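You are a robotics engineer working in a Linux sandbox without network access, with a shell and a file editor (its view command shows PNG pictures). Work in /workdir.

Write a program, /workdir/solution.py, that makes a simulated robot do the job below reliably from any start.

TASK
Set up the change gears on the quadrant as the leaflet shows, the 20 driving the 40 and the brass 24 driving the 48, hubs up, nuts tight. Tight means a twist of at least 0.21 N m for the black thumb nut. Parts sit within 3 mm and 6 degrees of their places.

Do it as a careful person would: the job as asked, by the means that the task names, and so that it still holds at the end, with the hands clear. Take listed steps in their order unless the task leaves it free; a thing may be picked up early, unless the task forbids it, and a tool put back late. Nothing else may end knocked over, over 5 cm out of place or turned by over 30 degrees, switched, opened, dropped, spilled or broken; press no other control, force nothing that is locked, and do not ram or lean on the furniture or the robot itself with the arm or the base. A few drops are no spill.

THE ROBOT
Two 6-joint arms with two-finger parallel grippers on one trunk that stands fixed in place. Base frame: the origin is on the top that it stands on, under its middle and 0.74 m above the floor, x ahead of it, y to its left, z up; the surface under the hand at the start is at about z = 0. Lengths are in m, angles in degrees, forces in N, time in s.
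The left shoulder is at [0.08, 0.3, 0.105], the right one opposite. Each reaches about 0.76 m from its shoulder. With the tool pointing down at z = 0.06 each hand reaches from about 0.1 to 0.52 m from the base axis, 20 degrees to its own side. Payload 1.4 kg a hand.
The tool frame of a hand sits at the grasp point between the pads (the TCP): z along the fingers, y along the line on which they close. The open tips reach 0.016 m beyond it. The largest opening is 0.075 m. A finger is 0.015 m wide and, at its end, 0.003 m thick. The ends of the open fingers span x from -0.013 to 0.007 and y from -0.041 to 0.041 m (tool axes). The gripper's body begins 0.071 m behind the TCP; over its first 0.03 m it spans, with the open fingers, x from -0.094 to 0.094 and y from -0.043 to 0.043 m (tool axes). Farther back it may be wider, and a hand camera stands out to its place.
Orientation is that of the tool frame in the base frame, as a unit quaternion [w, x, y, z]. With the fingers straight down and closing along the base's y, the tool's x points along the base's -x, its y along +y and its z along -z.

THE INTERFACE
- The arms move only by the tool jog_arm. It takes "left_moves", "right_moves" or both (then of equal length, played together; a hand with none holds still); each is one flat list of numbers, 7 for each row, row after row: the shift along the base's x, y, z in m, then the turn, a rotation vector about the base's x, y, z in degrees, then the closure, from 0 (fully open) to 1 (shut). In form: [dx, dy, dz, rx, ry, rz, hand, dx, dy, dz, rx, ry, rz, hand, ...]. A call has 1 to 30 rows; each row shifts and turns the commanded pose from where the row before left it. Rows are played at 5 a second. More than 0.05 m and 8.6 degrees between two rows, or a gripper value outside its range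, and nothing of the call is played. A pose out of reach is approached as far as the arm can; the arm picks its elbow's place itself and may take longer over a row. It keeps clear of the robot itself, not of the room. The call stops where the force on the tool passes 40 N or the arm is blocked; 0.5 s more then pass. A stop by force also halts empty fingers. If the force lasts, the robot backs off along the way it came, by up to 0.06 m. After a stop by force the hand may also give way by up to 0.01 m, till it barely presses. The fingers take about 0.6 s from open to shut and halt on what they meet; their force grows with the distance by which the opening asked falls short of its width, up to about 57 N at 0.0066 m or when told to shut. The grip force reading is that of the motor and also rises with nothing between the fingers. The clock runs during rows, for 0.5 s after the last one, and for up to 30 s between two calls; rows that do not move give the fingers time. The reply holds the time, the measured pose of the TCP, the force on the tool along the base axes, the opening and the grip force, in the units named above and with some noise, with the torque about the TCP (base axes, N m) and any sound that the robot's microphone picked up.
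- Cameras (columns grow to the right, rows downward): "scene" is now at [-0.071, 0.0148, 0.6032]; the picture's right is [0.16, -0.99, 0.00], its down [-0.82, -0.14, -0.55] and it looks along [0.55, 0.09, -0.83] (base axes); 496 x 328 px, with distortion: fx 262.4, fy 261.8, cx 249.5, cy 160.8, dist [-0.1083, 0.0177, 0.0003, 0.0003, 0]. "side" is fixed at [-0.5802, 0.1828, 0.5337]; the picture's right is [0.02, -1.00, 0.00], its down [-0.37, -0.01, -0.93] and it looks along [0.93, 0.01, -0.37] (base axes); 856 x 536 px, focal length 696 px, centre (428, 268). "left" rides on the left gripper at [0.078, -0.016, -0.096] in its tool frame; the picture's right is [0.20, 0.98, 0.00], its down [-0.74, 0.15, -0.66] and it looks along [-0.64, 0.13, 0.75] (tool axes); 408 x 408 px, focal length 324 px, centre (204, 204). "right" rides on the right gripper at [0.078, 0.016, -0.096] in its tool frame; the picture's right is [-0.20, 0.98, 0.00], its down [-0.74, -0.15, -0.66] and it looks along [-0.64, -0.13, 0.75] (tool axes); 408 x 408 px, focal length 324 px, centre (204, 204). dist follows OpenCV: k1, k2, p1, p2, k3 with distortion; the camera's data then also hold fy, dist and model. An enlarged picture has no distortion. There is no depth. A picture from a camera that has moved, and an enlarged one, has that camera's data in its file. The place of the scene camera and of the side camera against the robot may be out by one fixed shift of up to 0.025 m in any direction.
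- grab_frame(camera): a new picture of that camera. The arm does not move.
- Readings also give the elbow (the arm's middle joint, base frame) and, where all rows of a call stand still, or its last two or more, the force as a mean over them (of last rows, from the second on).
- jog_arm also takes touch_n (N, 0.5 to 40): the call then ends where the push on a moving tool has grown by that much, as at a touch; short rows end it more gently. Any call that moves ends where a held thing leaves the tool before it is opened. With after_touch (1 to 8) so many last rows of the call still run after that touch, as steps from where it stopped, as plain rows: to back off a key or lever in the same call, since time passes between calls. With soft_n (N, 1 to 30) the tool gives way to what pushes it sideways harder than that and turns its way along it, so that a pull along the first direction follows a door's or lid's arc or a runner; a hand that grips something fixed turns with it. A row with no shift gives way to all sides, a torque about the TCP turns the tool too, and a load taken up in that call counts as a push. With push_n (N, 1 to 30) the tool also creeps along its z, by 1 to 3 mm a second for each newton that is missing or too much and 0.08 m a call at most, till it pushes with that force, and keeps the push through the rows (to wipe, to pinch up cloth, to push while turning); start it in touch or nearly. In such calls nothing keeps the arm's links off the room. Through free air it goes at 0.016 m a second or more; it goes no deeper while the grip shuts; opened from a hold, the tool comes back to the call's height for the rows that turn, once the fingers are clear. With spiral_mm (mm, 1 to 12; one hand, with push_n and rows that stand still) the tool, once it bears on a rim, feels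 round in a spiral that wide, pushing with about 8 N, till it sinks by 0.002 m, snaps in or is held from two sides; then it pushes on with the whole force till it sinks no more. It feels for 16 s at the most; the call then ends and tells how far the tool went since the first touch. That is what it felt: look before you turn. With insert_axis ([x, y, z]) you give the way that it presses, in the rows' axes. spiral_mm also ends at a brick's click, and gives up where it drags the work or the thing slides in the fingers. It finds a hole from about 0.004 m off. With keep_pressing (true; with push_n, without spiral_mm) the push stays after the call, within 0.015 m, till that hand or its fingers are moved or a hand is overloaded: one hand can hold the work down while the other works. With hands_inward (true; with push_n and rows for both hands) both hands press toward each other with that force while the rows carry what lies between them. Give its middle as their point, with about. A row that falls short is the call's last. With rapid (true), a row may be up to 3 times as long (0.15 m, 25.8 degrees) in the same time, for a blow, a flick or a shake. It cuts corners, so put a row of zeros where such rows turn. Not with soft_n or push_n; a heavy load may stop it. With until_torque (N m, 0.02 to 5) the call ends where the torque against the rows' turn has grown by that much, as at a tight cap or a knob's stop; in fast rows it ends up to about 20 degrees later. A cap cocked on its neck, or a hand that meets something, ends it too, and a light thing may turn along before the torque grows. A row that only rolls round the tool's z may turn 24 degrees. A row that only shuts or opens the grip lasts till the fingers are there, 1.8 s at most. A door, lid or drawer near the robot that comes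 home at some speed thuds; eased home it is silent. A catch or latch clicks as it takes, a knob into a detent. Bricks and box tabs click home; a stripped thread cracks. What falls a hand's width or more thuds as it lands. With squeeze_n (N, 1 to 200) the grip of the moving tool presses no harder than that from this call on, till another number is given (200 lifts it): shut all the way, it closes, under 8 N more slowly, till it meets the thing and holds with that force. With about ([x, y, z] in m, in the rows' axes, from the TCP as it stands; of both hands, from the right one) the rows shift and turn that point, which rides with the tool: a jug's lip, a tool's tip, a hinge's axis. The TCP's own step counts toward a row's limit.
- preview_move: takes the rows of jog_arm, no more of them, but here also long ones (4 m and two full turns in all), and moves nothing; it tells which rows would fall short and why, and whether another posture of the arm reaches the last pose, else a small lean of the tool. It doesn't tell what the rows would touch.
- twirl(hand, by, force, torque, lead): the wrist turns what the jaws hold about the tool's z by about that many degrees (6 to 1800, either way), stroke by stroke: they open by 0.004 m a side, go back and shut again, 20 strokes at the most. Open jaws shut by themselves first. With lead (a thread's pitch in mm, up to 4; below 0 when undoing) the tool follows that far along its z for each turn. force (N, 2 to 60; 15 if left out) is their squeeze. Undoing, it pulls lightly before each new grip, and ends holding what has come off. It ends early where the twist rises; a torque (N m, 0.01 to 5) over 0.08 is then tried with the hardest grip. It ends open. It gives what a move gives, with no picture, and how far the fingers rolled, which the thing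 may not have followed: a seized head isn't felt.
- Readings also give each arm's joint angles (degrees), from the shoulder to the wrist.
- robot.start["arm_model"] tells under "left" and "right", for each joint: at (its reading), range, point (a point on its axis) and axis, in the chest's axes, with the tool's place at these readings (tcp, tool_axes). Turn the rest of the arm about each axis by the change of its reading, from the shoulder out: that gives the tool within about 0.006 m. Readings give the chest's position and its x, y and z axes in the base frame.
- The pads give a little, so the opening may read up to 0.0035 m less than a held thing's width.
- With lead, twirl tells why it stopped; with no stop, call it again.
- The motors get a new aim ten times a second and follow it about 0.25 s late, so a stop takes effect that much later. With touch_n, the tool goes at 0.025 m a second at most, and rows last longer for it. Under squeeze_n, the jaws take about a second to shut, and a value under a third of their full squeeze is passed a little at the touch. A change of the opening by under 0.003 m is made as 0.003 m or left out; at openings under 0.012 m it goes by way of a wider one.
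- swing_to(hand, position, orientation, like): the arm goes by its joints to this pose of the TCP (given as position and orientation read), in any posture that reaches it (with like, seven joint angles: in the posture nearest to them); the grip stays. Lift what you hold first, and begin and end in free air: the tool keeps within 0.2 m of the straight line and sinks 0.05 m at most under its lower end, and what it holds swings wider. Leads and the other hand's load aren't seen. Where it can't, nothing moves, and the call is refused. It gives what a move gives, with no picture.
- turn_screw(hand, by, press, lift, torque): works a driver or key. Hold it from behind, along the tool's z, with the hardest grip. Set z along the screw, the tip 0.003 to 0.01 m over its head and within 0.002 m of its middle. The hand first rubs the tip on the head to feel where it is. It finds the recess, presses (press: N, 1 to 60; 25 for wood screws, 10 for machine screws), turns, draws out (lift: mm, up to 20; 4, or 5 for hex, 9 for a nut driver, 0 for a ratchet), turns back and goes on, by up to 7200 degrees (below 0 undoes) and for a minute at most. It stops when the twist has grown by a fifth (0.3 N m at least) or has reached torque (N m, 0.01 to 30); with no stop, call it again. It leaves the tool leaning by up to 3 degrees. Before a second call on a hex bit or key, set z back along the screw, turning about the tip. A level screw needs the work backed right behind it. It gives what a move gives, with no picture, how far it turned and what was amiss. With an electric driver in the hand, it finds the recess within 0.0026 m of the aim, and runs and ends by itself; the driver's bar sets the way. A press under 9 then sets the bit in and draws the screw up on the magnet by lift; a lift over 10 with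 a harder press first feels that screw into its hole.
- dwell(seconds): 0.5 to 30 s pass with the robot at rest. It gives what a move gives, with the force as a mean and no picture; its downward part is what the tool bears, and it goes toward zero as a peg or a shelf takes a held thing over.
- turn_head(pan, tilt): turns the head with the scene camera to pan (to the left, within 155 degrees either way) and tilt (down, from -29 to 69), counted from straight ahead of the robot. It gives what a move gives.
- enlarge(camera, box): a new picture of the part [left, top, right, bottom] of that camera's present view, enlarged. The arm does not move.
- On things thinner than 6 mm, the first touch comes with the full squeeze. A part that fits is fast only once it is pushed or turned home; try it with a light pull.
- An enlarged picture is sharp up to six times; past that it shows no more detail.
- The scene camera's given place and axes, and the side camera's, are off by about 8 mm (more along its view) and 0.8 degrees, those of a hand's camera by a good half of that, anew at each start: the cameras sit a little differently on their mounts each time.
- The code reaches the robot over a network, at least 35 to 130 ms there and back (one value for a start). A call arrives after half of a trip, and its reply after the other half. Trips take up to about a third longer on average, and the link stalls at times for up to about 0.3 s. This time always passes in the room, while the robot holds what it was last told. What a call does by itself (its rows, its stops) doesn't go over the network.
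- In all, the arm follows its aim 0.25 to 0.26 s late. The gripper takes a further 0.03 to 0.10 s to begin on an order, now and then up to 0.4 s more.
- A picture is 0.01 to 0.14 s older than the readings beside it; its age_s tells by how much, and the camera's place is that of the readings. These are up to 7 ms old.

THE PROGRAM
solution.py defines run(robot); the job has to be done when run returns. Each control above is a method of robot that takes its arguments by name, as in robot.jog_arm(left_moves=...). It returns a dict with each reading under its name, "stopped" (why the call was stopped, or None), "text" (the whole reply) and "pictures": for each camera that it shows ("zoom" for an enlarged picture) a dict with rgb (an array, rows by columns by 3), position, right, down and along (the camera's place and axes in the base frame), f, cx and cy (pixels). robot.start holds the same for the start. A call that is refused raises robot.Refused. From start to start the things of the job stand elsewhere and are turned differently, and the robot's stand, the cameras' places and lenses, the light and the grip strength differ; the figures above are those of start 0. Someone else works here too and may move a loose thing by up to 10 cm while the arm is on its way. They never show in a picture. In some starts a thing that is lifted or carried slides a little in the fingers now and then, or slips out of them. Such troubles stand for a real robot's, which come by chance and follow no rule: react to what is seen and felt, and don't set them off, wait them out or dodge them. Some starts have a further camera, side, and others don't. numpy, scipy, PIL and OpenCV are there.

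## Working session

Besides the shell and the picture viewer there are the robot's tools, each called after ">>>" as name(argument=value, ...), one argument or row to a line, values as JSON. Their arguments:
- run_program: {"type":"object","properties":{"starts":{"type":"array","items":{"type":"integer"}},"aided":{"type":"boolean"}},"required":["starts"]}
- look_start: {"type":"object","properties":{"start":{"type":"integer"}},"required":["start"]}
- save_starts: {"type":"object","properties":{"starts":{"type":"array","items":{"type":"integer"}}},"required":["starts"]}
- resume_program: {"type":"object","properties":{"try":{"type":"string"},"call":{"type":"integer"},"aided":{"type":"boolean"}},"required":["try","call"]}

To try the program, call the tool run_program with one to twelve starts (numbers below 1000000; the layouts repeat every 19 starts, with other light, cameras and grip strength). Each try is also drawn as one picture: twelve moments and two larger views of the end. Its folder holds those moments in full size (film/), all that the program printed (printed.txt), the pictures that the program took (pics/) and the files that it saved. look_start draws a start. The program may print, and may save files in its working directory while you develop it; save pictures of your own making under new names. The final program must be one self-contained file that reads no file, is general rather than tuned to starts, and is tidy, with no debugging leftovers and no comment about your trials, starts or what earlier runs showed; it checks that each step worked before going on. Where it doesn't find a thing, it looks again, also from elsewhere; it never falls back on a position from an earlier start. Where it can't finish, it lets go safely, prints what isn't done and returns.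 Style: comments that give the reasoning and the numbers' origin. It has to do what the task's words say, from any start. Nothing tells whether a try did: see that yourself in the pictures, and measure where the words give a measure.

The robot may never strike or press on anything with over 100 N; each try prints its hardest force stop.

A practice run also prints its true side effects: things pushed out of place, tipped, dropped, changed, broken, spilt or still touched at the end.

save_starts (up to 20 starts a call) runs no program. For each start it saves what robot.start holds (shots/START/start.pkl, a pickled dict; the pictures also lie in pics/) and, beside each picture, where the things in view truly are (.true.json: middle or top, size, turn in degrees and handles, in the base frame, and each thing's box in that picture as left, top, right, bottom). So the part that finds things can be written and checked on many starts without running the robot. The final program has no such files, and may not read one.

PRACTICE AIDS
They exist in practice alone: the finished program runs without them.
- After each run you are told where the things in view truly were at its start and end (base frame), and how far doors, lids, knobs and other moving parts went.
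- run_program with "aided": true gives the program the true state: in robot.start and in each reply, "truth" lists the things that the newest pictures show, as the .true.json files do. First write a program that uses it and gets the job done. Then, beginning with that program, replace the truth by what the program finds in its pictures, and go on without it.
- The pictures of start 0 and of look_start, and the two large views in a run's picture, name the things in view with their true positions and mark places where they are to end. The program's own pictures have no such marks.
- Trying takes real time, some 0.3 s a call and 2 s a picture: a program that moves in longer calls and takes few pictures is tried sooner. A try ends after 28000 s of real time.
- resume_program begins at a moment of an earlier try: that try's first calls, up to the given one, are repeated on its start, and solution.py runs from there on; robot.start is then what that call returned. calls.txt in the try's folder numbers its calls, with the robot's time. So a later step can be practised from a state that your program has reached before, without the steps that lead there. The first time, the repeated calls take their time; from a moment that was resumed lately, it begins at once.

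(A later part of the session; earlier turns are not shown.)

```bash
cd /workdir && cat src/e_arm.py src/f_bench.py
```

```text
# ---------------------------------------------------------------------------
# The arms
# ---------------------------------------------------------------------------

FULL_OPENING = 75.0
# Friction leaves each joint about this far behind its command, as measured in small steps.
SLACK = np.radians([0.2, 0.35, 0.2, 0.2, 0.2, 0.25])
# Doubt about the six joint zeros, the place of the arm's base, and the camera's seat on the hand.
ERROR_SIGMA = np.r_[np.full(6, 1.5 * DEG), 15, 15, 3, 3.5, 3.5, 4.5, np.full(3, 0.4 * DEG)]

# Balls (x, y, z, radius) that fill the hand, in the tool's frame; a finger's y is from its face.
FINGER_BALLS = np.array([(x, y, z, radius) for xs, y, z, radius in [
    ((3.5, -4), 1.3, 10.2, 2.3), ((3, -5, -12), 2.2, 3, 3), ((2, -8, -18), 3, -6, 4), ((1, -12, -25), 4, -17, 5.5),
    ((-1, -18, -36), 7, -31, 8.5), ((-4, -25, -48), 10, -46, 12), ((-8, -40, -72), 12, -60, 16)] for x in xs])
BODY_BALLS = np.array([(x, y, -80, 22) for x in (-74, -44, -14) for y in (-24, 0, 24)]
                      + [(-44, 0, z, 32) for z in (-115, -145, -175)] + [(25, 0, -100, 14), (55, 0, -100, 14)])


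class Arm:
    """One arm. Its postures q are the joint angles as read, which errors turns into true poses."""

    def __init__(self, robot, side):
        self.robot, self.side = robot, side
        sign = 1 if side == "left" else -1
        self.origin = np.array([60.0, 300.0 * sign, 105.1])
        axes = np.array([[0.2028 * sign, 0.9792, 0], [-0.7386, 0.1527 * sign, -0.6566], [-0.6429, 0.1335 * sign, 0.7542]])
        self.given_mount = pose(Rotation.from_matrix(axes.T).as_matrix(), (78.1, -16.4 * sign, -97))
        self.errors = self.expected_errors = np.zeros(15)
        self.calibrated = False
        self.trim = np.eye(4)  # takes out what errors leave over, near where the camera last measured it
        self.sights = []  # (posture or None for the own fingers, known pose, its pose before the camera, weight)
        self.lag = np.zeros(6)  # where in its slack each joint stands
        self.closure, self.held = 0.0, None  # held is a Thing in the tool's frame
        self.width = 0.0  # the opening with which the fingers took hold of it
        self.read(robot.start)

    def read(self, reply):
        w, x, y, z = reply[self.side + "_orientation"]
        place = 1000 * np.array(reply[self.side + "_position"]) - self.origin
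        self.q = joints(pose(Rotation.from_quat([x, y, z, w]).as_matrix(), place))
        self.opening = 1000 * reply[self.side + "_opening"]
        self.reply = reply

    # -- the model ----------------------------------------------------------

    def tool(self, q=None, errors=None):
        q, errors = self.q if q is None else q, self.errors if errors is None else errors
        return self.trim @ moved(links(q + errors[:6])[3], self.origin + errors[6:9])

    def mount(self, errors=None):
        errors = self.errors if errors is None else errors
        return moved(self.given_mount, errors[9:12], errors[12:])

    def posture(self, T):
        return joints(moved(inv(self.trim) @ T, -self.origin - self.errors[6:9])) - self.errors[:6]

    def true_up(self, view, found, true):
        """Corrects the arm's idea of itself, and the view, so that what was found lies where it truly is."""
        self.trim, view.T = true @ inv(found) @ self.trim, true @ inv(found) @ view.T

    def heading(self, place):
        return np.arctan2(place[1] - self.origin[1], place[0] - self.origin[0])

    def grips(self):
        """Whether the fingers still hold what they took. A gear's hub is only 3 mm wider than a washer."""
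        return abs(self.opening - self.width) < 2

    def in_hand(self, T=None):
        """The held thing in the world."""
        return Thing(self.held.shape, (self.tool() if T is None else T) @ self.held.T, self.held.turned)

    def balls(self, q, opening, held=None):
        """Balls that fill the arm, its hand and what it holds."""
        elbow, end, wrist, T = links(q + self.errors[:6])
        hand = [BODY_BALLS, [(*apply(self.mount(), (0, 0, -12)), 19)]]
        hand += [(FINGER_BALLS + (0, opening / 2, 0, 0)) * (1, side, 1, 1) for side in (-1, 1)]
        if held:
            hand += [np.insert(apply(held.T, circle(held.shape.radius - 4, 4)[::5, :3]), 3, 4, axis=1)]
        hand = np.vstack(hand)
        arm = [(*apply(wrist, (-45, 0, 0)), 36), (*end, 45), (*(2 * end + elbow) / 3, 45),
               (*(end + 2 * elbow) / 3, 50), (*elbow, 55), (*elbow * 0.6, 42)]
        balls = np.vstack([np.c_[apply(T, hand[:, :3]), hand[:, 3]], arm])
        return np.c_[apply(self.trim, balls[:, :3] + self.origin + self.errors[6:9]), balls[:, 3]]

    def learn(self, known, view, fit, own=False):
        """Fits errors to all sights so far. known is the true pose of what fit found in view."""
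        turn = np.kron(np.eye(2), view.T[:3, :3].T)
        # Play in the gears adds about 0.4 mm and 0.1 degrees that no fixed error explains.
        doubt = turn @ fit.covariance @ turn.T + np.diag(np.repeat([0.2 if own else 0.4, 0.1 * DEG], 3) ** 2)
        self.sights.append((None if own else self.q, known, inv(view.T) @ fit.T, np.linalg.cholesky(np.linalg.inv(doubt)).T))

        def misses(x):
            rows = [x - self.expected_errors / ERROR_SIGMA]
            for q, T, seen, weight in self.sights:
                camera = self.mount(x * ERROR_SIGMA)
                miss = weight @ offset(seen, inv(camera if q is None else self.tool(q, x * ERROR_SIGMA) @ camera) @ T)
                rows.append(miss / (1 + miss @ miss / 25) ** 0.4)  # a wrong sight counts for little
            return np.concatenate(rows)

        self.errors = least_squares(misses, self.errors / ERROR_SIGMA, method="lm").x * ERROR_SIGMA

    # -- seeing -------------------------------------------------------------

    def finger_hulls(self):
        return [np.array(finger(FINGER_BACK + FINGER_FRONT + FINGER_ROOT, side, self.opening)) for side in (-1, 1)]

    def look(self, points=None):
        """A view from the hand with the fingers covered, enlarged to the points if there are any."""
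        T = self.tool() @ self.mount()
        if points is None:
            picture = self.robot.grab_frame(camera=self.side)["pictures"][self.side]
        else:
            picture = zoom_in(self.robot, self.side, View(self.robot.start["pictures"][self.side], T), points)
        view = View(picture, T)
        view.cover([apply(self.tool(), hull) for hull in self.finger_hulls()])
        return view

    def study_fingers(self):
        """Finds the camera's seat on the hand from the outline of the fingers."""
        view = View(self.robot.grab_frame(camera=self.side)["pictures"][self.side], self.mount())
        outline = [line(*finger(FINGER_BACK[::-1] + FINGER_FRONT, side, self.opening)) for side in (-1, 1)]
        sigma = np.array([6, 6, 6, 0.005, 0.005, 0.005])
        fit = locate(view, [Thing(Shape("fingers", marks=outline), np.eye(4), True)], np.eye(4), sigma)
        if fit.share > 0.3:
            self.learn(np.eye(4), view, fit, own=True)

    # -- moving -------------------------------------------------------------

    def moves(self, postures):
        """A row for each posture. Rows add up, so they are counted from where the arm is."""
        poses = [links(q)[3] for q in (self.q, *postures)]
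        rows = [np.r_[offset(A, B) * np.repeat([0.001, 1 / DEG], 3), self.closure] for A, B in zip(poses, poses[1:])]
        return {self.side + "_moves": np.concatenate(rows).tolist()}

    def guarded(self, over, T):
        """Whether the robot's guard against meeting itself would stop the tool on its way down from over to T."""
        postures = [*np.linspace(self.q, self.posture(over), 5)[1:], self.posture(T)]
        return "would meet" in self.robot.preview_move(**self.moves(postures))["text"]

    def play(self, postures, **options):
        self.read(self.robot.jog_arm(**self.moves(postures), **options))
        self.lag = np.clip(self.lag + postures[-1] - self.q, -SLACK, SLACK)
        if self.reply["stopped"]:
            self.lag[:] = 0
            if "until_torque" not in options:
                raise Trouble(f"the {self.side} arm {self.reply['stopped']}")

    def follow(self, postures, pace=30.0):
        """Goes through the postures, starting and ending gently, at up to pace mm a row."""
        path = np.array([self.q, *postures])
        # A radian of each joint counts as the lever with which it moves the hand.
        length = np.r_[0, np.cumsum(np.linalg.norm(np.diff(path, axis=0) * [750, 750, 520, 330, 280, 260], axis=1) + 1e-6)]
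        count = int(1.5 * length[-1] / pace) + 1
        t = np.linspace(0, 1, count + 1)[1:]
        steps = np.array([np.interp(length[-1] * t * t * (3 - 2 * t), length, angles) for angles in path.T]).T
        # A call takes 30 rows. The next begins with the last posture again, so that the lag gets a row of its own.
        for first in range(0, max(count - 1, 1), 29):
            self.play(steps[first:first + 30])

    def settle(self, T, within=0.6, tries=6):
        """Small steps until the tool is read at T. A joint that turns back first has its slack taken up."""
        for _ in range(tries):
            miss = offset(self.tool(), T)
            if np.linalg.norm(miss * [1, 1, 1, 50, 50, 50]) < within:
                break
            step = self.posture(T) - self.q
            worth = np.abs(step) > 0.15 * DEG
            self.follow([self.q + 0.8 * step + 0.5 * worth * (np.sign(step) * SLACK - self.lag)])

    def line_to(self, *corners, pace=10.0):
        """Takes the tool along straight lines through the poses."""
        postures = []
        for start, end in zip((self.tool(), *corners), corners):
            way = offset(start, end)
            count = int(np.linalg.norm(way * [1, 1, 1, 100, 100, 100]) / 8) + 1
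            postures += [self.posture(moved(start, *np.split(way * (k + 1) / count, 2))) for k in range(count)]
        self.follow(postures, pace)

    def press_down(self, depth):
        """Goes down by depth, or until it is held up. Returns how much of the way is left."""
        # The shoulder's slack has to be taken up first; past that the arm pushes with about 0.4 N a mm.
        slack = 2 * SLACK[1] * apart(self.tool()[:3, 3], self.origin)
        goal, behind = self.tool()[2, 3] - depth, 0.0
        while behind < slack + 6 and (left := self.tool()[2, 3] - goal) > 0.5:
            step = min(left + 1.5, 5)
            self.line_to(moved(self.tool(), -step * UP), pace=4)
            behind += step - (left - self.tool()[2, 3] + goal)
        if behind > slack:  # takes the push off again
            self.line_to(moved(self.tool(), (behind - slack) * UP), pace=4)
        return self.tool()[2, 3] - goal

    def turn_about(self, point, angle):
        self.line_to(upright(point, angle) @ inv(upright(point)) @ self.tool(), pace=6)

    def wiggle(self, point, radius, angle):
        """Bears down a little, and takes the point twice round a small circle while turning to and fro."""
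        start, t = inv(upright(point)) @ self.tool(), np.linspace(0, 2 * np.pi, 25)[1:]
        swell = np.minimum(1, np.minimum(t, 2 * np.pi - t) / 0.6)
        shifts = np.c_[radius * np.cos(2 * t), radius * np.sin(2 * t), -4 + 0 * t] * swell[:, None]
        self.play([self.posture(upright(point + shift, angle * np.sin(a)) @ start) for shift, a in zip(shifts, t)])

    def twist(self):
        """The clockwise torque in N m that the motors put on what is held, their friction included."""
        return self.reply[self.side + "_wrist_torque"][2]

    def set_fingers(self, opening, **options):
        self.closure = float(np.clip(1 - opening / FULL_OPENING, 0, 1))
        self.play([self.q] * 3, **options)

    def shut_on(self, width, squeeze):
        """Returns whether the fingers met something that wide. The pads give, so it may read 3.5 mm less."""
        self.set_fingers(0, squeeze_n=squeeze)
        self.width = self.opening
        return width - 5 < self.opening < width + 4.5


def zoom_in(robot, camera, view, points):
    """An enlarged picture of the points. view gives the camera's lens and its present pose."""
    u = view.pixels(points)
    # Past six times an enlarged picture shows no more detail.
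    size = view.size * np.clip((np.ptp(u, axis=0) / view.size).max(), 1 / 6, 1)
    corner = np.clip((u.min(0) + u.max(0) - size) / 2, 0, view.size - size)
    return robot.enlarge(camera=camera, box=[int(v) for v in (*corner, *(corner + size))])["pictures"]["zoom"]


class Obstacles:
    """Things as solids that reach down to the table. Those that end below floor are taken to be 12 mm lower."""

    def __init__(self, things, floor=-np.inf):
        solids = [(inv(T), size) for thing in things for T, *size in thing.solids()]
        self.frames, self.sizes = (np.array(column, float) for column in zip(*solids))
        self.sizes[(self.frames[:, 2, 2] > 0.99) & (self.sizes[:, 4] - self.frames[:, 2, 3] < floor), 4] -= 12

    def gaps(self, balls):
        """For each solid, its distance from the nearest ball."""
        p = balls[:, :3] @ self.frames[:, :3, :3].transpose(0, 2, 1) + self.frames[:, None, :3, 3]
        side = np.abs(p[..., :2]) - self.sizes[:, None, :2]
        beside = np.linalg.norm(np.maximum(side, 0), axis=2) + np.minimum(side.max(2), 0) - self.sizes[:, None, 2]
        above = p[..., 2] - self.sizes[:, None, 4]
        gap = np.hypot(np.maximum(beside, 0), np.maximum(above, 0)) + np.minimum(np.maximum(beside, above), 0)
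        return (gap - balls[:, 3]).min(1)
# ---------------------------------------------------------------------------
# The bench: what stands where, and how the arms get about
# ---------------------------------------------------------------------------

STOCK = {GEAR_48: 1, GEAR_40: 1, GEAR_32: 1, GEAR_24: 1, GEAR_20: 1, BUSH: 3, SPACER: 2, NUT: 3, WASHER: 3}
PARKED = {"left": np.radians([85, 0, 80, 80, 0, 0]), "right": np.radians([8, -18, 90, 80, 0, 0])}
# The share of the assembly's edges that a true fit bears out: 0.7 when bare, down to 0.3 with all gears on.
ASSEMBLY_SHARE = 0.27
HEAD_TURNS = [(12, 57), (-25, 62), (45, 57)]  # pan, tilt; the first takes in the whole bench


def given_pose(picture):
    axes = np.array([picture["right"], picture["down"], picture["along"]])
    return pose(Rotation.from_matrix(axes.T).as_matrix(), 1000 * np.array(picture["position"]))


def around(thing, margin):
    points = np.vstack(thing.hulls())
    return np.vstack([points + margin * step for step in (*np.eye(3), *-np.eye(3))])


class Bench:
    """The world's frame is the base frame as the head sees it, set so that the quadrant stands upright."""

    def __init__(self, robot):
        self.robot = robot
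        self.left, self.right = Arm(robot, "left"), Arm(robot, "right")
        self.quadrant = self.table = self.strip = None
        self.head_error = np.eye(4)
        self.furniture, self.loose = [], []
        self.drops = []  # the parts that have fallen, each where it was last
        self.stacks = {stud: [] for stud in STUDS}

    def assembly(self):
        return quadrant_things(self.quadrant) + [part for stack in self.stacks.values() for part in stack]

    def robot_things(self, arms):
        """The mast, the arms' feet, and the given arms as posts. The left arm only counts when it is parked."""
        shift = self.left.errors[6:9] * (1, 1, 0)
        things = [Thing(MAST, upright(shift))] + [Thing(ARM_FOOT, upright(shift + (60, y, 0))) for y in (-300, 300)]
        for arm in arms:
            balls = arm.balls(PARKED["left"] if arm is self.left else arm.q, arm.opening)
            slabs = [(upright((x, y, 0)), 0, 0, r, z - r, z + r) for x, y, z, r in balls if r > 8]
            things.append(Thing(Shape("arm", slabs=slabs), np.eye(4)))
        return things

    def movables(self):
        return self.loose + [self.strip] * bool(self.strip)

    def obstacles(self, arm, without=(), also=(), floor=-np.inf):
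        things = self.assembly() + self.furniture + self.movables() + list(also)
        things += self.robot_things([self.right if arm is self.left else self.left])
        return Obstacles([thing for thing in things if thing not in without], floor)

    def on_table(self, place, margin=0.0):
        return cv2.pointPolygonTest(self.table, (float(place[0]), float(place[1])), True) > margin

    # -- travelling ---------------------------------------------------------

    def travel(self, arm, T, margin=14.0):
        """Takes the tool to T by the first way that keeps the margin, else by the clearest."""
        if apart(T[:3, 3], arm.tool()[:3, 3]) > 130:
            arm.trim = np.eye(4)
        obstacles = self.obstacles(arm, also=[Thing(LAYER, np.eye(4))])

        def gaps(q):
            return obstacles.gaps(arm.balls(q, arm.opening, arm.held))

        def raised(q, angle):
            return q - np.radians([0, angle, 0, 0, 0, 0])

        def tucked(q):
            return np.r_[q[0], np.radians([-12, 80, 80, 0]), q[5]]

        start, goal = arm.q, arm.posture(T)
        # What an end of the way is close to may stay that close.
        wanted = np.minimum(margin, np.minimum(gaps(start), gaps(goal)) - 1)
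        ways = [[], [raised(start, 6), raised(goal, 6)], [raised(start, 14), raised(goal, 14)]]
        ways += [[raised(start, a), *middle, raised(goal, b)]
                 for middle in ([tucked(start), tucked(goal)], [tucked((start + goal) / 2)], [tucked(start)], [tucked(goal)])
                 for a, b in ((8, 8), (0, 8), (8, 0), (0, 0))]
        best = (-np.inf, None)
        for way in ways:
            path = [start, *way, goal]
            spare = min((gaps(a + (b - a) * t) - wanted).min() for a, b in zip(path, path[1:])
                        for t in np.linspace(0, 1, 2 + int(np.abs(b - a).max() / (2 * DEG))))
            best = max(best, (spare, path[1:]), key=lambda pair: pair[0])
            if spare >= 0:
                break
        if best[0] < -margin / 2:
            raise Trouble(f"the {arm.side} arm has no clear way")
        arm.follow(best[1])

    def park(self, arm):
        """The left arm leaves the head's view. The right one only draws in, as a wall may be beside it."""
        self.travel(arm, arm.tool(PARKED[arm.side]))

    # -- the view from the head ---------------------------------------------

    def head_view(self, pan, tilt):
        self.robot.turn_head(pan=pan, tilt=tilt)
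        h, w = self.robot.start["pictures"]["scene"]["rgb"].shape[:2]
        boxes = [(0, 0, w, h)] + [(x, y, x + 0.3 * w, y + 0.3 * h)
                                  for y in np.linspace(0, 0.7 * h, 4) for x in np.linspace(0, 0.7 * w, 4)]
        whole, *tiles = [self.robot.enlarge(camera="scene", box=[int(v) for v in box])["pictures"]["zoom"] for box in boxes]
        return View(stitch(whole, tiles, 3.2), self.head_error @ given_pose(whole))

    def get_bearings(self):
        """Finds the quadrant, the leaflet, the walls and the parts."""
        # Nothing is known yet, so the left hand rises before it swings aside.
        risen = self.left.q - np.radians([0, 14, 0, 0, 0, 0])
        self.left.follow([risen, np.r_[risen[0], PARKED["left"][1:]], PARKED["left"]])
        for pan, tilt in HEAD_TURNS:
            view = self.head_view(pan, tilt)
            fit = find_quadrant(view)
            if fit and fit.share > 0.4:
                break
        else:
            raise Trouble("the quadrant was not found")
        self.quadrant = upright((*fit.T[:2, 3], COLLAR_Z), yaw_of(fit.T))
        self.head_error = self.quadrant @ inv(fit.T)
        view.T = self.head_error @ view.T
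        self.table = find_table(view)
        self.furniture = find_leaflet(view)
        # A wall may rise behind any long edge of the cloth on the far side.
        for a, b in zip(self.table, np.roll(self.table, -1, 0)):
            outwards = np.arctan2(a[0] - b[0], b[1] - a[1])
            if apart(a, b) > 150 and abs(outwards) < 70 * DEG:
                self.furniture.append(Thing(WALL, upright((*a, 0), outwards)))
        self.take_stock(view)

    def take_stock(self, view, afresh=True):
        """Enters the loose things in view; if afresh, in place of those known so far."""
        solid = self.assembly() + self.robot_things([self.left, self.right] if afresh else [])
        for thing in solid + [thing for thing in self.furniture if thing.shape is LEAFLET]:
            view.cover(thing.hulls())

        def on_cloth(place, give):
            return self.on_table(place, 15 - give) and place[0] < 850

        def on_strip(place, give):
            return self.strip and (np.abs(apply(inv(self.strip.T), place)[:2]) < np.array([60, 10]) + give).all()

        standing = [thing for thing in self.loose if not thing.fallen]
        if afresh:
            self.loose = []
            self.strip = find_strip(view, on_cloth) or self.strip
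        found = [(score + 1, thing) for score, thing in sightings(view, WASHER, on_strip, PEG_SEAT) if score > 0.6]
        for shape in STOCK:
            found += [pair for pair in sightings(view, shape, on_cloth) if pair[0] > 0.55 and shade_fits(view, pair[1])]
        in_use = self.assembly() + [arm.held for arm in (self.left, self.right) if arm.held]
        for _, thing in sorted(found, key=lambda pair: -pair[0]):
            if (sum(known.shape is thing.shape for known in self.loose + in_use) < STOCK[thing.shape]
                    and all(apart(thing.place, known.place) > thing.shape.radius + known.shape.radius - 6 for known in self.loose)
                    and (thing.place[2] > 0 or not on_strip(thing.place, 15))):
                # An outline does not tell for sure whether a dropped part has landed upright.
                thing.fallen = (any(drop.shape is thing.shape for drop in self.drops)
                                and all(apart(thing.place, known.place) > 20 for known in standing))
                thing.surveyed = afresh and not thing.fallen
                self.loose.append(thing)

    # -- the view from the hands --------------------------------------------

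    def viewpoints(self, arm, point, distance, turns, pitches, margin):
        """Clear tool poses from which the camera sees the point from that distance, past the fingers."""
        # That is 30 degrees from the fingers' direction, in the upper half of the picture.
        spot = arm.mount()[:3, 3] * (1, 0.3, 1) + distance * np.array([-np.sin(30 * DEG), 0, np.cos(30 * DEG)])
        obstacles = self.obstacles(arm, also=[Thing(LAYER, np.eye(4))])
        for turn, pitch in itertools.product(turns, pitches):
            R = hand_axes(arm.heading(point) + turn, pitch * DEG)
            q = arm.posture(pose(R, point - R @ spot))
            if joint_margin(q) > 4 * DEG and obstacles.gaps(arm.balls(q, arm.opening)).min() > margin:
                yield arm.tool(q)

    def sight_assembly(self, arm, shift_doubt, turn_doubt, stud="B", hidden=(), without=None):
        """Fits the quadrant and its parts in the hand's view. Returns the view, the stud's frame and the fit."""
        things = [thing for thing in self.assembly() if thing is not without]
        view = arm.look(np.vstack([around(thing, 6 + 2 * shift_doubt) for thing in things[1:]]))
        for thing in hidden:
            view.cover(thing.hulls())
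        T = self.quadrant @ upright(STUDS[stud])
        return view, T, locate(view, things, T, np.repeat([shift_doubt, turn_doubt], 3))

    def calibrate(self, arm):
        """Learns where the hand truly is, from views of the quadrant in very different postures."""
        middle = self.quadrant[:3, 3] + 20 * UP
        arm.set_fingers(FULL_OPENING)
        good = 0
        for turn, pitches in ((0, (25, 35, 45, 55, 65)), (-35, (25, 40, 55)), (-80, (15, 30)), (-45, (55, 45, 65)),
                              (0, (55, 65, 45)), (45, (55, 45, 65)), (80, (15, 30)), (35, (15, 25, 40))):
            # Until two views are in, the hand may be some centimetres from where it is thought to be.
            margin, doubts = (35, (25, 2.5 * DEG)) if good == 0 else (30, (10, 1.5 * DEG)) if good < 3 else (20, (6, DEG))
            post = next((T for distance in (270, 310, 360) for T in
                         self.viewpoints(arm, middle, distance, [turn * DEG], pitches, margin)), None)
            if post is None:
                continue
            self.travel(arm, post, margin)
            arm.study_fingers()
            view, T, fit = self.sight_assembly(arm, *doubts)
            if fit.share > ASSEMBLY_SHARE:
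                arm.learn(T, view, fit)
                good += 1
        if good < 2:
            raise Trouble(f"the {arm.side} hand's camera did not find the quadrant")
        arm.calibrated = True
        if arm is self.left:  # both arms stand on the same base, so they share the error in its place
            self.right.errors = self.right.expected_errors = np.r_[np.zeros(6), arm.errors[6:9], np.zeros(6)]
```

```bash
cd /workdir && cat src/g_hands.py
```

```text
# ---------------------------------------------------------------------------
# Picking parts up and putting them down
# ---------------------------------------------------------------------------

LIFT = 62.0  # takes a part and the fingers above all loose parts
HOVER = STUD_TOP + 12
# The far parts can only be reached with a hand that leans away, those by the arm's foot with one that leans back.
GRASP_PITCHES = np.radians([8, 16, 25, 35, 44, 50, -16, -25, -35])


def grasp_pose(part, yaw, pitch):
    """The more the hand leans, the nearer the part's axis comes to the lowest corner of the tips."""
    R, middle = hand_axes(yaw, pitch), -2.5 if part.shape is NUT else -1
    x = np.interp(pitch / DEG, [-45, -8, 8, 45], [TIP_BACK, middle, middle, TIP_X])
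    height = part.shape.grip_z + ((TIP_X if pitch > 0 else TIP_BACK) - x) * np.sin(pitch)
    return spun(part.T, 0) @ pose(R, UP * height - R @ (x, 0, TIP_Z))


def side_grasp_pose(part, yaw, pitch):
    """For a toppled part: its waist 5 mm behind the tips, if that keeps them above what it lies on."""
    R = hand_axes(yaw, pitch)
    waist = part.middle if askew(part, pose(R)) else apply(part.T, UP * part.shape.waist[1])
    T = pose(R, waist - R @ (0, 0, TIP_Z - 5))
    return above(T, max(0, part.bottom + 2 - apply(T, FINGER_BACK + FINGER_FRONT)[:, 2].min()))


def askew(part, T):
    """Whether the pads would not lie flat on the part. Such a grasp is only good for getting it out of a corner."""
    return bool(abs(T[:3, 1] @ part.T[:3, 2]) > 0.1)


def opening_for(part, T):
    """Leaves 7 mm on either side of the part."""
    return 14 + (np.ptp(np.vstack(part.hulls()) @ T[:3, 1]) if askew(part, T) else part.width)


def lean(grip):
    """The pitch of a hand that holds a part like grip, when the part is upright."""
    return np.arctan2(-grip[0, 2], -grip[2, 2])


def above(T, height):
    return moved(T, UP * height)


def hook_pose(part, yaw, pitch):
    """The shut tips 4 mm deep in the part's bore, with the hand rolled so that its camera is off the table."""
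    R = hand_axes(yaw, pitch) @ rot(100 * DEG * UP)
    return pose(R, part.place + UP * (part.shape.height - 4) - R @ (0, 0, TIP_Z - 2))


def drawn_back(T, height):
    """Above T, and back along the fingers so far that the camera has the whole part in view."""
    return moved(T, height * (UP - 0.6 * T[:3, 2] * (1, 1, 0) / -T[2, 2]))


def lifted(T, height):
    """Straight above T; but an arm that is stretched out can only rise by drawing back."""
    return drawn_back(T, height) if T[2, 2] > -np.cos(40 * DEG) else above(T, height)


class Hands(Bench):

    def __init__(self, robot):
        super().__init__(robot)
        self.bad_grasps = []  # (arm, tool pose, cost) for grasps that did not work

    def reluctance(self, arm, T):
        """The cost of a grasp for being like those that did not work."""
        misses = [(offset(T, bad), cost) for other, bad, cost in self.bad_grasps if other is arm]
        return sum(cost for miss, cost in misses if np.linalg.norm(miss[:3]) < 25 and np.linalg.norm(miss[3:]) < 18 * DEG)

    def awkwardness(self, arm, poses, obstacles, opening, held=None):
        """0 for poses with ample room in the joints and round the hand, infinite for impossible ones."""
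        postures = [arm.posture(T) for T in poses]
        margin = min(joint_margin(q) for q in postures) / DEG
        if margin < 2.5:
            return np.inf
        balls = np.vstack([arm.balls(q, opening, held) for q in postures])
        bulky = balls[balls[:, 3] > 10]  # all but the fingers, which are meant to come near the table
        gap = min(obstacles.gaps(balls).min(), (bulky[:, 2] - bulky[:, 3]).min())
        if gap < 2 or (balls[:, 2] - balls[:, 3]).min() < -1:
            return np.inf
        return 0.4 * max(0, 7 - margin) + 0.5 * max(0, 12 - gap) + (postures[0][5] / (70 * DEG)) ** 2

    def surroundings(self, arm, part, also=()):
        """The obstacles for picking the part up: everything but itself and what bears it."""
        if part.fallen:
            return self.obstacles(arm, [part], also, part.bottom + 5)
        under = [thing for thing in (self.strip, *self.assembly())
                 if thing and part.place[2] > 10 and apart(thing.place, part.place) < (70 if thing is self.strip else 5)]
        return self.obstacles(arm, [part] + [thing for thing in under if thing.shape is not PLATE], also)

    @staticmethod
    def in_sight(arm, T, part, obstacles):
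        """Whether the camera has a free line to the part's top with the tool at T."""
        top = np.r_[part.middle[:2], 2 * part.middle[2] - part.bottom]
        return obstacles.gaps(np.linspace((*top, 5), (*(T @ arm.mount())[:3, 3], 0), 15)).min() > 0

    @staticmethod
    def ways_to_grip(arm, part):
        """Tool poses with the fingers round the part, each with the cost of its lean."""
        if part.toppled:
            axis = part.T[:3, 2]
            for pitch, turn in itertools.product(GRASP_PITCHES, np.arange(0, 360, 10) * DEG):
                T = side_grasp_pose(part, np.arctan2(axis[1], axis[0]) + turn, pitch)
                # The nearer the hand is to the part's top, the less it has to lean to stand it up.
                cost = (abs(lean(inv(T) @ part.T)) - np.arccos(np.clip(axis[2], -1, 1)) + 50 * DEG) / (4 * DEG)
                if askew(part, T):  # it holds best with the pads nearly along its axis, or on its ends
                    cost = 18 + abs(pitch) / (12 * DEG) + 8 * abs(np.sin(2 * turn))
                if opening_for(part, T) < FULL_OPENING:
                    yield cost, T
            return
        for pitch, turn in itertools.product(GRASP_PITCHES, np.arange(-120, 121, 10) * DEG):
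            yaw = arm.heading(part.place) + turn
            T = grasp_pose(part, yaw, pitch)
            cost = abs(pitch) / (12 * DEG) + 2 * (pitch < 0) + 10 * abs(T[2, 1])
            if part.shape is BUSH:  # more than 37 degrees from the hand's plane, the key meets a pad
                cost += 0.15 * max(0, abs(wrap(yaw - yaw_of(part.T), np.pi)) / DEG - 25) * part.turned
            yield cost, T

    def grasps(self, arm, part, also=()):
        """Costs and tool poses for gripping the part, the cheapest first. also are further things in the way."""
        obstacles, found = self.surroundings(arm, part, also), []
        rim = apply(part.T, circle(part.shape.radius - 1, 0)[::3, :3])
        for cost, T in self.ways_to_grip(arm, part):
            cost += self.reluctance(arm, T) + self.awkwardness(
                arm, [T, lifted(T, 25), lifted(T, LIFT), drawn_back(T, LIFT)], obstacles, opening_for(part, T))
            if cost < np.inf:
                # The part should not scrape along anything as it rises, nor be hidden from the camera beforehand.
                swept = np.vstack([rim + lifted(T, z)[:3, 3] - T[:3, 3] for z in (10, 20, 40)])
                cost += 10 * (obstacles.gaps(np.insert(swept, 3, 0, axis=1)).min() < 0)
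                found.append((cost + 7 * (not self.in_sight(arm, drawn_back(T, LIFT), part, obstacles)), T))
        return sorted(found, key=lambda pair: pair[0])

    # -- finding parts ------------------------------------------------------

    def missing(self):
        known = self.loose + self.assembly() + [arm.held for arm in (self.left, self.right) if arm.held]
        return [shape for shape, count in STOCK.items()
                if shape is not GEAR_32 and sum(thing.shape is shape for thing in known) < count]

    def dropped(self):
        return [shape for shape in self.missing() if any(drop.shape is shape for drop in self.drops)]

    def survey(self, turn):
        """Takes stock from the head. Returns the places where a dropped part that is still missing may lie."""
        self.park(self.left)
        view = self.head_view(*turn)
        self.take_stock(view, afresh=turn == HEAD_TURNS[0])
        for thing in self.movables():
            view.cover(thing.hulls())
        places = []
        for shape in self.dropped():
            for score, thing in fallen_sightings(view, shape, lambda place, give: self.on_table(place, -give)):
                if score > 0.35 and all(apart(thing.middle, place) > 60 for place in places):
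                    places.append(thing.middle)
        return places[:3]

    def search_at(self, spots, turns=(0, -75, 75)):
        """Looks at the spots with the hand until no part is missing."""
        arm = self.left
        for spot, turn in itertools.product(spots, turns):
            post = next(self.viewpoints(arm, spot, 250, [turn * DEG], (0, 8, 16, 25, 35, 45), 15), None)
            if self.missing() and post is not None:
                arm.set_fingers(FULL_OPENING)
                self.travel(arm, post)
                self.take_stock(arm.look(), afresh=False)
                for shape in self.dropped():
                    part = Thing(shape, upright(spot))
                    if self.measure_fallen(arm, part, lambda place, give: apart(place, spot) < 130 + give):
                        self.loose.append(part)

    def search_bench(self, hints=()):
        """Looks for the parts that are not accounted for: at the hints, round the quadrant, and all over the table."""
        self.search_at(hints)
        self.search_at(apply(self.quadrant, [(x, y, -20) for x, y in ((30, -50), (0, 0), (-110, -60), (110, 0), (60, -130), (-20, 80))]))
        for turn in HEAD_TURNS[1:]:
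            if self.missing():
                self.search_at(self.survey(turn))

    def examine(self, arm, part):
        """Measures the part from the hand. If it is gone, it is struck off the list."""
        eye = (arm.tool() @ arm.mount())[:3, 3]
        sight = (part.middle - eye) / np.linalg.norm(part.middle - eye)

        def aside(way):
            """The way without its share along the line of sight."""
            return np.cross(sight, np.cross(way, sight))

        if not part.fallen and self.measure_upright(arm, part, aside):
            return
        if self.measure_fallen(arm, part, lambda place, give: np.linalg.norm(aside(place - part.middle)) < 35 + give, [part.T]):
            return
        self.loose.remove(part)
        self.take_stock(arm.look(), afresh=False)
        raise Trouble(f"the {part.shape.name} is not where it was")

    def measure_upright(self, arm, part, aside):
        """Returns whether the part was seen standing about where it should."""
        wide = arm.look()
        for thing in self.assembly():
            wide.cover(thing.hulls())
        found = sightings(wide, part.shape, lambda place, give: np.linalg.norm(aside(place - part.place)) < 18 + give, part.place[2])
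        if not found or found[0][0] < 0.3:
            return False
        near = Thing(part.shape, moved(part.T, aside(found[0][1].place - part.place)))
        view = arm.look(around(near, 7))
        others = [thing for thing in self.assembly() + self.loose if thing is not part]
        for doubt in (3.5, 9):
            fit = locate_part(view, near, (doubt, doubt, doubt, 0.005, 0.005, 0.02), others)
            if fit.share > 0.33:
                self.note_key(view, part, fit)
                if not part.surveyed:
                    part.T[:2, 3] = fit.T[:2, 3]
                arm.true_up(view, pose(p=fit.T[:3, 3]), pose(p=part.place))
                return True
        return False

    def measure_fallen(self, arm, part, wanted, guesses=()):
        """Returns whether the part was seen, lying any way round, at a place where wanted(place, give) holds."""
        wide, shape, tried = arm.look(), part.shape, []
        others = [thing for thing in self.assembly() + self.movables() if thing is not part]
        for thing in others + self.robot_things([]) + [thing for thing in self.furniture if thing.shape is LEAFLET]:
            if thing.shape.colour == shape.colour and thing.shape is not PLATE:
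                wide.cover(thing.hulls())
        found = [pair for z in (0, COLLAR_Z) for pair in fallen_sightings(wide, shape, wanted, z)]
        for score, rough in sorted(found, key=lambda pair: -pair[0]):
            pixel = wide.pixels(rough.middle)
            if score < 0.3 or len(tried) == 4 or any(apart(pixel, other) < 25 for other in tried):
                continue
            tried.append(pixel)
            view = arm.look(around(rough, 14))
            fit = locate_tumbled(wide, view, rough, others, guesses)
            seen = fit and Thing(shape, fit.T)
            if seen and all(np.linalg.norm(seen.middle - thing.middle) > 12 for thing in others if thing.shape is shape):
                # The sagging arm sees the table up to 10 mm high, and the plate is at 31 mm.
                part.T = above(fit.T, -seen.bottom * (seen.bottom < 18))
                part.fallen = bool(part.bottom > 1 or part.T[2, 2] < np.cos(6 * DEG))
                part.turned = part.surveyed = False
                if not part.fallen:
                    part.T = upright(part.place * (1, 1, 0), yaw_of(part.T))
                    self.note_key(view, part, fit)
                arm.true_up(view, pose(p=fit.T[:3, 3]), pose(p=part.place))
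                return True
        return False

    def lookouts(self, arm, part, turns):
        """For each turn that has one, a tool pose with a free view of the part."""
        obstacles = self.surroundings(arm, part)
        for turn in turns:
            posts = self.viewpoints(arm, part.middle + 5 * UP, 195, [turn], (0, 10, 20), 10)
            yield from itertools.islice((T for T in posts if self.in_sight(arm, T, part, obstacles)), 1)

    def approach(self, arm, part, T):
        """Takes the tool to T and measures the part: from there, or if it is hidden there, beforehand."""
        post = T
        if not self.in_sight(arm, T, part, self.surroundings(arm, part)):
            turn = wrap(np.arctan2(-T[0, 1], T[1, 1]) - arm.heading(part.place))
            post = next(self.lookouts(arm, part, sorted(np.arange(-105, 106, 15) * DEG, key=lambda a: abs(a - turn))), T)
            part.surveyed = False
        self.travel(arm, post)
        self.examine(arm, part)
        if post is not T:
            trim = arm.trim
            self.travel(arm, T)
            arm.trim = trim

    @staticmethod
    def note_key(view, part, fit):
        if part.shape in (NUT, WASHER):
            return
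        yaw = key_yaw(view, Thing(part.shape, fit.seeming), roughly=True)
        if yaw is not None or part.turned and part.shape.teeth:
            part.T, part.turned = upright(part.place, yaw_of(fit.T) if yaw is None else yaw), True

    # -- gripping -----------------------------------------------------------

    def take(self, arm, part, T, stock):
        """From above the part: grips it with the tool at T, and lifts it. stock is the list that it leaves."""
        shape, rough = part.shape, askew(part, T)
        arm.set_fingers(opening_for(part, T))
        arm.line_to(lifted(T, 25), pace=15)
        arm.settle(lifted(T, 25), 1.5, 2)
        arm.line_to(T, pace=6)
        arm.settle(T, 1.0, 4)
        if not (arm.shut_on(part.width, shape.squeeze) or rough and arm.opening > 8):
            arm.set_fingers(opening_for(part, T))
            arm.line_to(lifted(T, LIFT))
            raise Trouble(f"the fingers did not get hold of the {shape.name}")
        grip = inv(arm.tool()) @ part.T
        if not rough:  # the flat pads centre the part and set its axis parallel to them
            grip = moved(grip, (0, -grip[1, 3], 0), np.cross(grip[:3, 2], grip[:3, 2] * (1, 0, 1)))
        arm.held = Thing(shape, grip, part.turned)
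        arm.held.fallen = rough
        stock.remove(part)
        top = lifted(T, max(LIFT, COLLAR_Z + HOVER - part.bottom if part.bottom > 25 else 0))  # clear of the studs
        arm.line_to(lifted(T, 20), pace=6)
        arm.line_to(top)
        arm.settle(top, 4, 2)
        if not rough:
            self.check_grip(arm)

    def check_grip(self, arm):
        """Measures how the part sits between the fingers; it may have slid."""
        held, fits = arm.held, []
        if arm.grips():
            view = arm.look(around(arm.in_hand(), 6))
            view.T = arm.mount()
            for doubt, tilt, share in ((1.2, 1.5, 0.38), (4, 6, 0.3)):
                fits.append(locate_part(view, held, (doubt, 0.4 * doubt, doubt, 0.4 * DEG, tilt * DEG, 0.7 * DEG)))
                if fits[-1].share > share:
                    held.T = fits[-1].T
                    return
        # In the hand's shadow few edges show. They will do if they bear out that nothing has changed.
        if not fits or fits[0].share < 0.24:
            raise Trouble(f"the {held.shape.name} is not seen in the hand")
        held.T = fits[0].T

    def let_go(self, arm, rise):
        """Opens the fingers a little and takes them straight up."""
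        arm.held = None
        arm.set_fingers(arm.width + 12)
        arm.line_to(above(arm.tool(), rise))

    # -- bringing parts nearer ----------------------------------------------

    def drag(self, part):
        """Draws a part that is too far to be gripped 60 mm nearer, by its bore."""
        arm = self.left
        obstacles = self.obstacles(arm, [part])
        options = []
        for pitch, turn in itertools.product(np.radians([45, 50, 55, 60]), np.radians([0, -10, 10, -20, 20])):
            yaw = arm.heading(part.place) + turn
            way = -60 * np.array([np.cos(yaw), np.sin(yaw), 0])
            T = hook_pose(part, yaw, pitch)
            room = obstacles.gaps(np.array([(*part.place + way * k / 3, part.shape.radius) for k in (1, 2, 3)])).min()
            cost = self.awkwardness(arm, [T, above(T, 12), drawn_back(T, LIFT), moved(T, way)], obstacles, 0)
            options.append((cost + pitch / (10 * DEG) + abs(turn) + max(0, 10 - room), yaw, pitch, way))
        cost, yaw, pitch, way = min(options, key=lambda option: option[0])
        if cost == np.inf or part.shape is BUSH:  # a bush would topple
            raise Trouble(f"neither hand can get at the {part.shape.name}")
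        arm.set_fingers(0, squeeze_n=10)
        self.travel(arm, drawn_back(hook_pose(part, yaw, pitch), LIFT))
        self.examine(arm, part)
        T = hook_pose(part, yaw, pitch)
        arm.line_to(above(T, 12))
        arm.settle(above(T, 12), 1.5, 3)
        arm.press_down(16)
        # Aiming low keeps the soft arm bearing on the bore's rim with a few newtons.
        arm.line_to(moved(arm.tool(), -15 * UP), moved(arm.tool(), way - 15 * UP), pace=4)
        part.T, part.surveyed = moved(part.T, (arm.tool()[:3, 3] - T[:3, 3]) * (1, 1, 0)), False
        arm.line_to(drawn_back(arm.tool(), LIFT))

    def free_spots(self, arm, key, pitch):
        """Costs and poses for the held part, on free cloth where the left hand can grip it from any side."""
        shape, origin, found = arm.held.shape, arm.in_hand().place, []
        rest = Thing(shape, resting(shape, rot_log(hand_axes(0, pitch) @ arm.held.T[:3, :3])))
        obstacles = self.obstacles(arm)
        crowd = Obstacles(self.finished() + self.furniture + self.movables() + self.robot_things([]))
        for radius, heading in itertools.product(range(230, 411, 20), np.arange(-80, 60, 5) * DEG):
            spot = self.left.origin * (1, 1, 0) + radius * np.array([np.cos(heading), np.sin(heading), 0])
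            room = crowd.gaps(np.array([[*spot, shape.radius + 20 * rest.toppled]])).min()
            # Nearer to the robot's front than 200 mm, its guard stops some hand poses.
            if room > 18 and spot[0] > 200 and self.on_table(spot, shape.radius + 40):
                found.append((0.1 * max(0, 50 - room) + apart(spot, origin) / 150 + ((radius - 320) / 80) ** 2, spot))
        options = []
        for cost, spot in sorted(found, key=lambda pair: pair[0]):
            for turn in np.arange(-120, 121, 20) * DEG:
                P = upright(spot, arm.heading(spot) + turn) @ rest.T
                T = P @ inv(arm.held.T)
                extra = self.awkwardness(arm, [T, above(T, 25), above(T, LIFT)], obstacles, arm.width + 12)
                if rest.toppled:  # with its top towards the arm, it can be stood up next time
                    extra += 2 * abs(wrap(np.arctan2(-P[1, 2], -P[0, 2]) - self.left.heading(spot)))
                elif key is not None:
                    extra += 2 * abs(wrap(yaw_of(P) - key))
                if extra < np.inf:
                    options.append((cost + extra, P))
            if len(options) > 60:
                break
        return sorted(options, key=lambda pair: pair[0])

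    def put_down(self, arm, key=None):
        """Puts the held part on a free spot, as upright as the hand can. Returns it."""
        held, upright_pitch = arm.held, lean(arm.held.T)
        # From up to 24 degrees, every part rights itself. Else it is laid on its side, or just put somewhere.
        tilts = np.copysign(np.radians([0, 12, 24, 90, 100, 110]), upright_pitch)
        for pitch in [*(upright_pitch - tilts)] * (not held.fallen) + [16 * DEG]:
            spots = -48 * DEG < pitch < 56 * DEG and self.free_spots(arm, key, pitch)
            if spots:
                break
        else:
            raise Trouble(f"there is no free spot for the {held.shape.name}")
        spot = spots[0][1]
        self.travel(arm, above(spot @ inv(held.T), LIFT))
        try:
            if not held.fallen:
                self.check_grip(arm)
        except Trouble:  # a part that cannot be seen is still set down by touch
            held.fallen = True
            if not arm.grips():
                raise
        T = spot @ inv(held.T)
        arm.line_to(above(T, LIFT - 6))
        arm.settle(above(T, LIFT - 6), 3, 2)
        arm.line_to(above(T, 45))
        if arm.press_down(45 + 12) > 12 + 7 and not held.fallen:
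            arm.line_to(above(T, LIFT))
            self.loose.append(Thing(UNKNOWN, upright(spot[:3, 3] * (1, 1, 0))))
            held.fallen = True
            raise Trouble("something is in the way on the table")
        part = arm.in_hand()
        part.T = above(part.T, -part.bottom) if part.toppled else upright(part.place * (1, 1, 0), yaw_of(part.T))
        part.fallen = held.fallen or pitch != upright_pitch
        self.loose.append(part)
        self.let_go(arm, LIFT)
        return part
```

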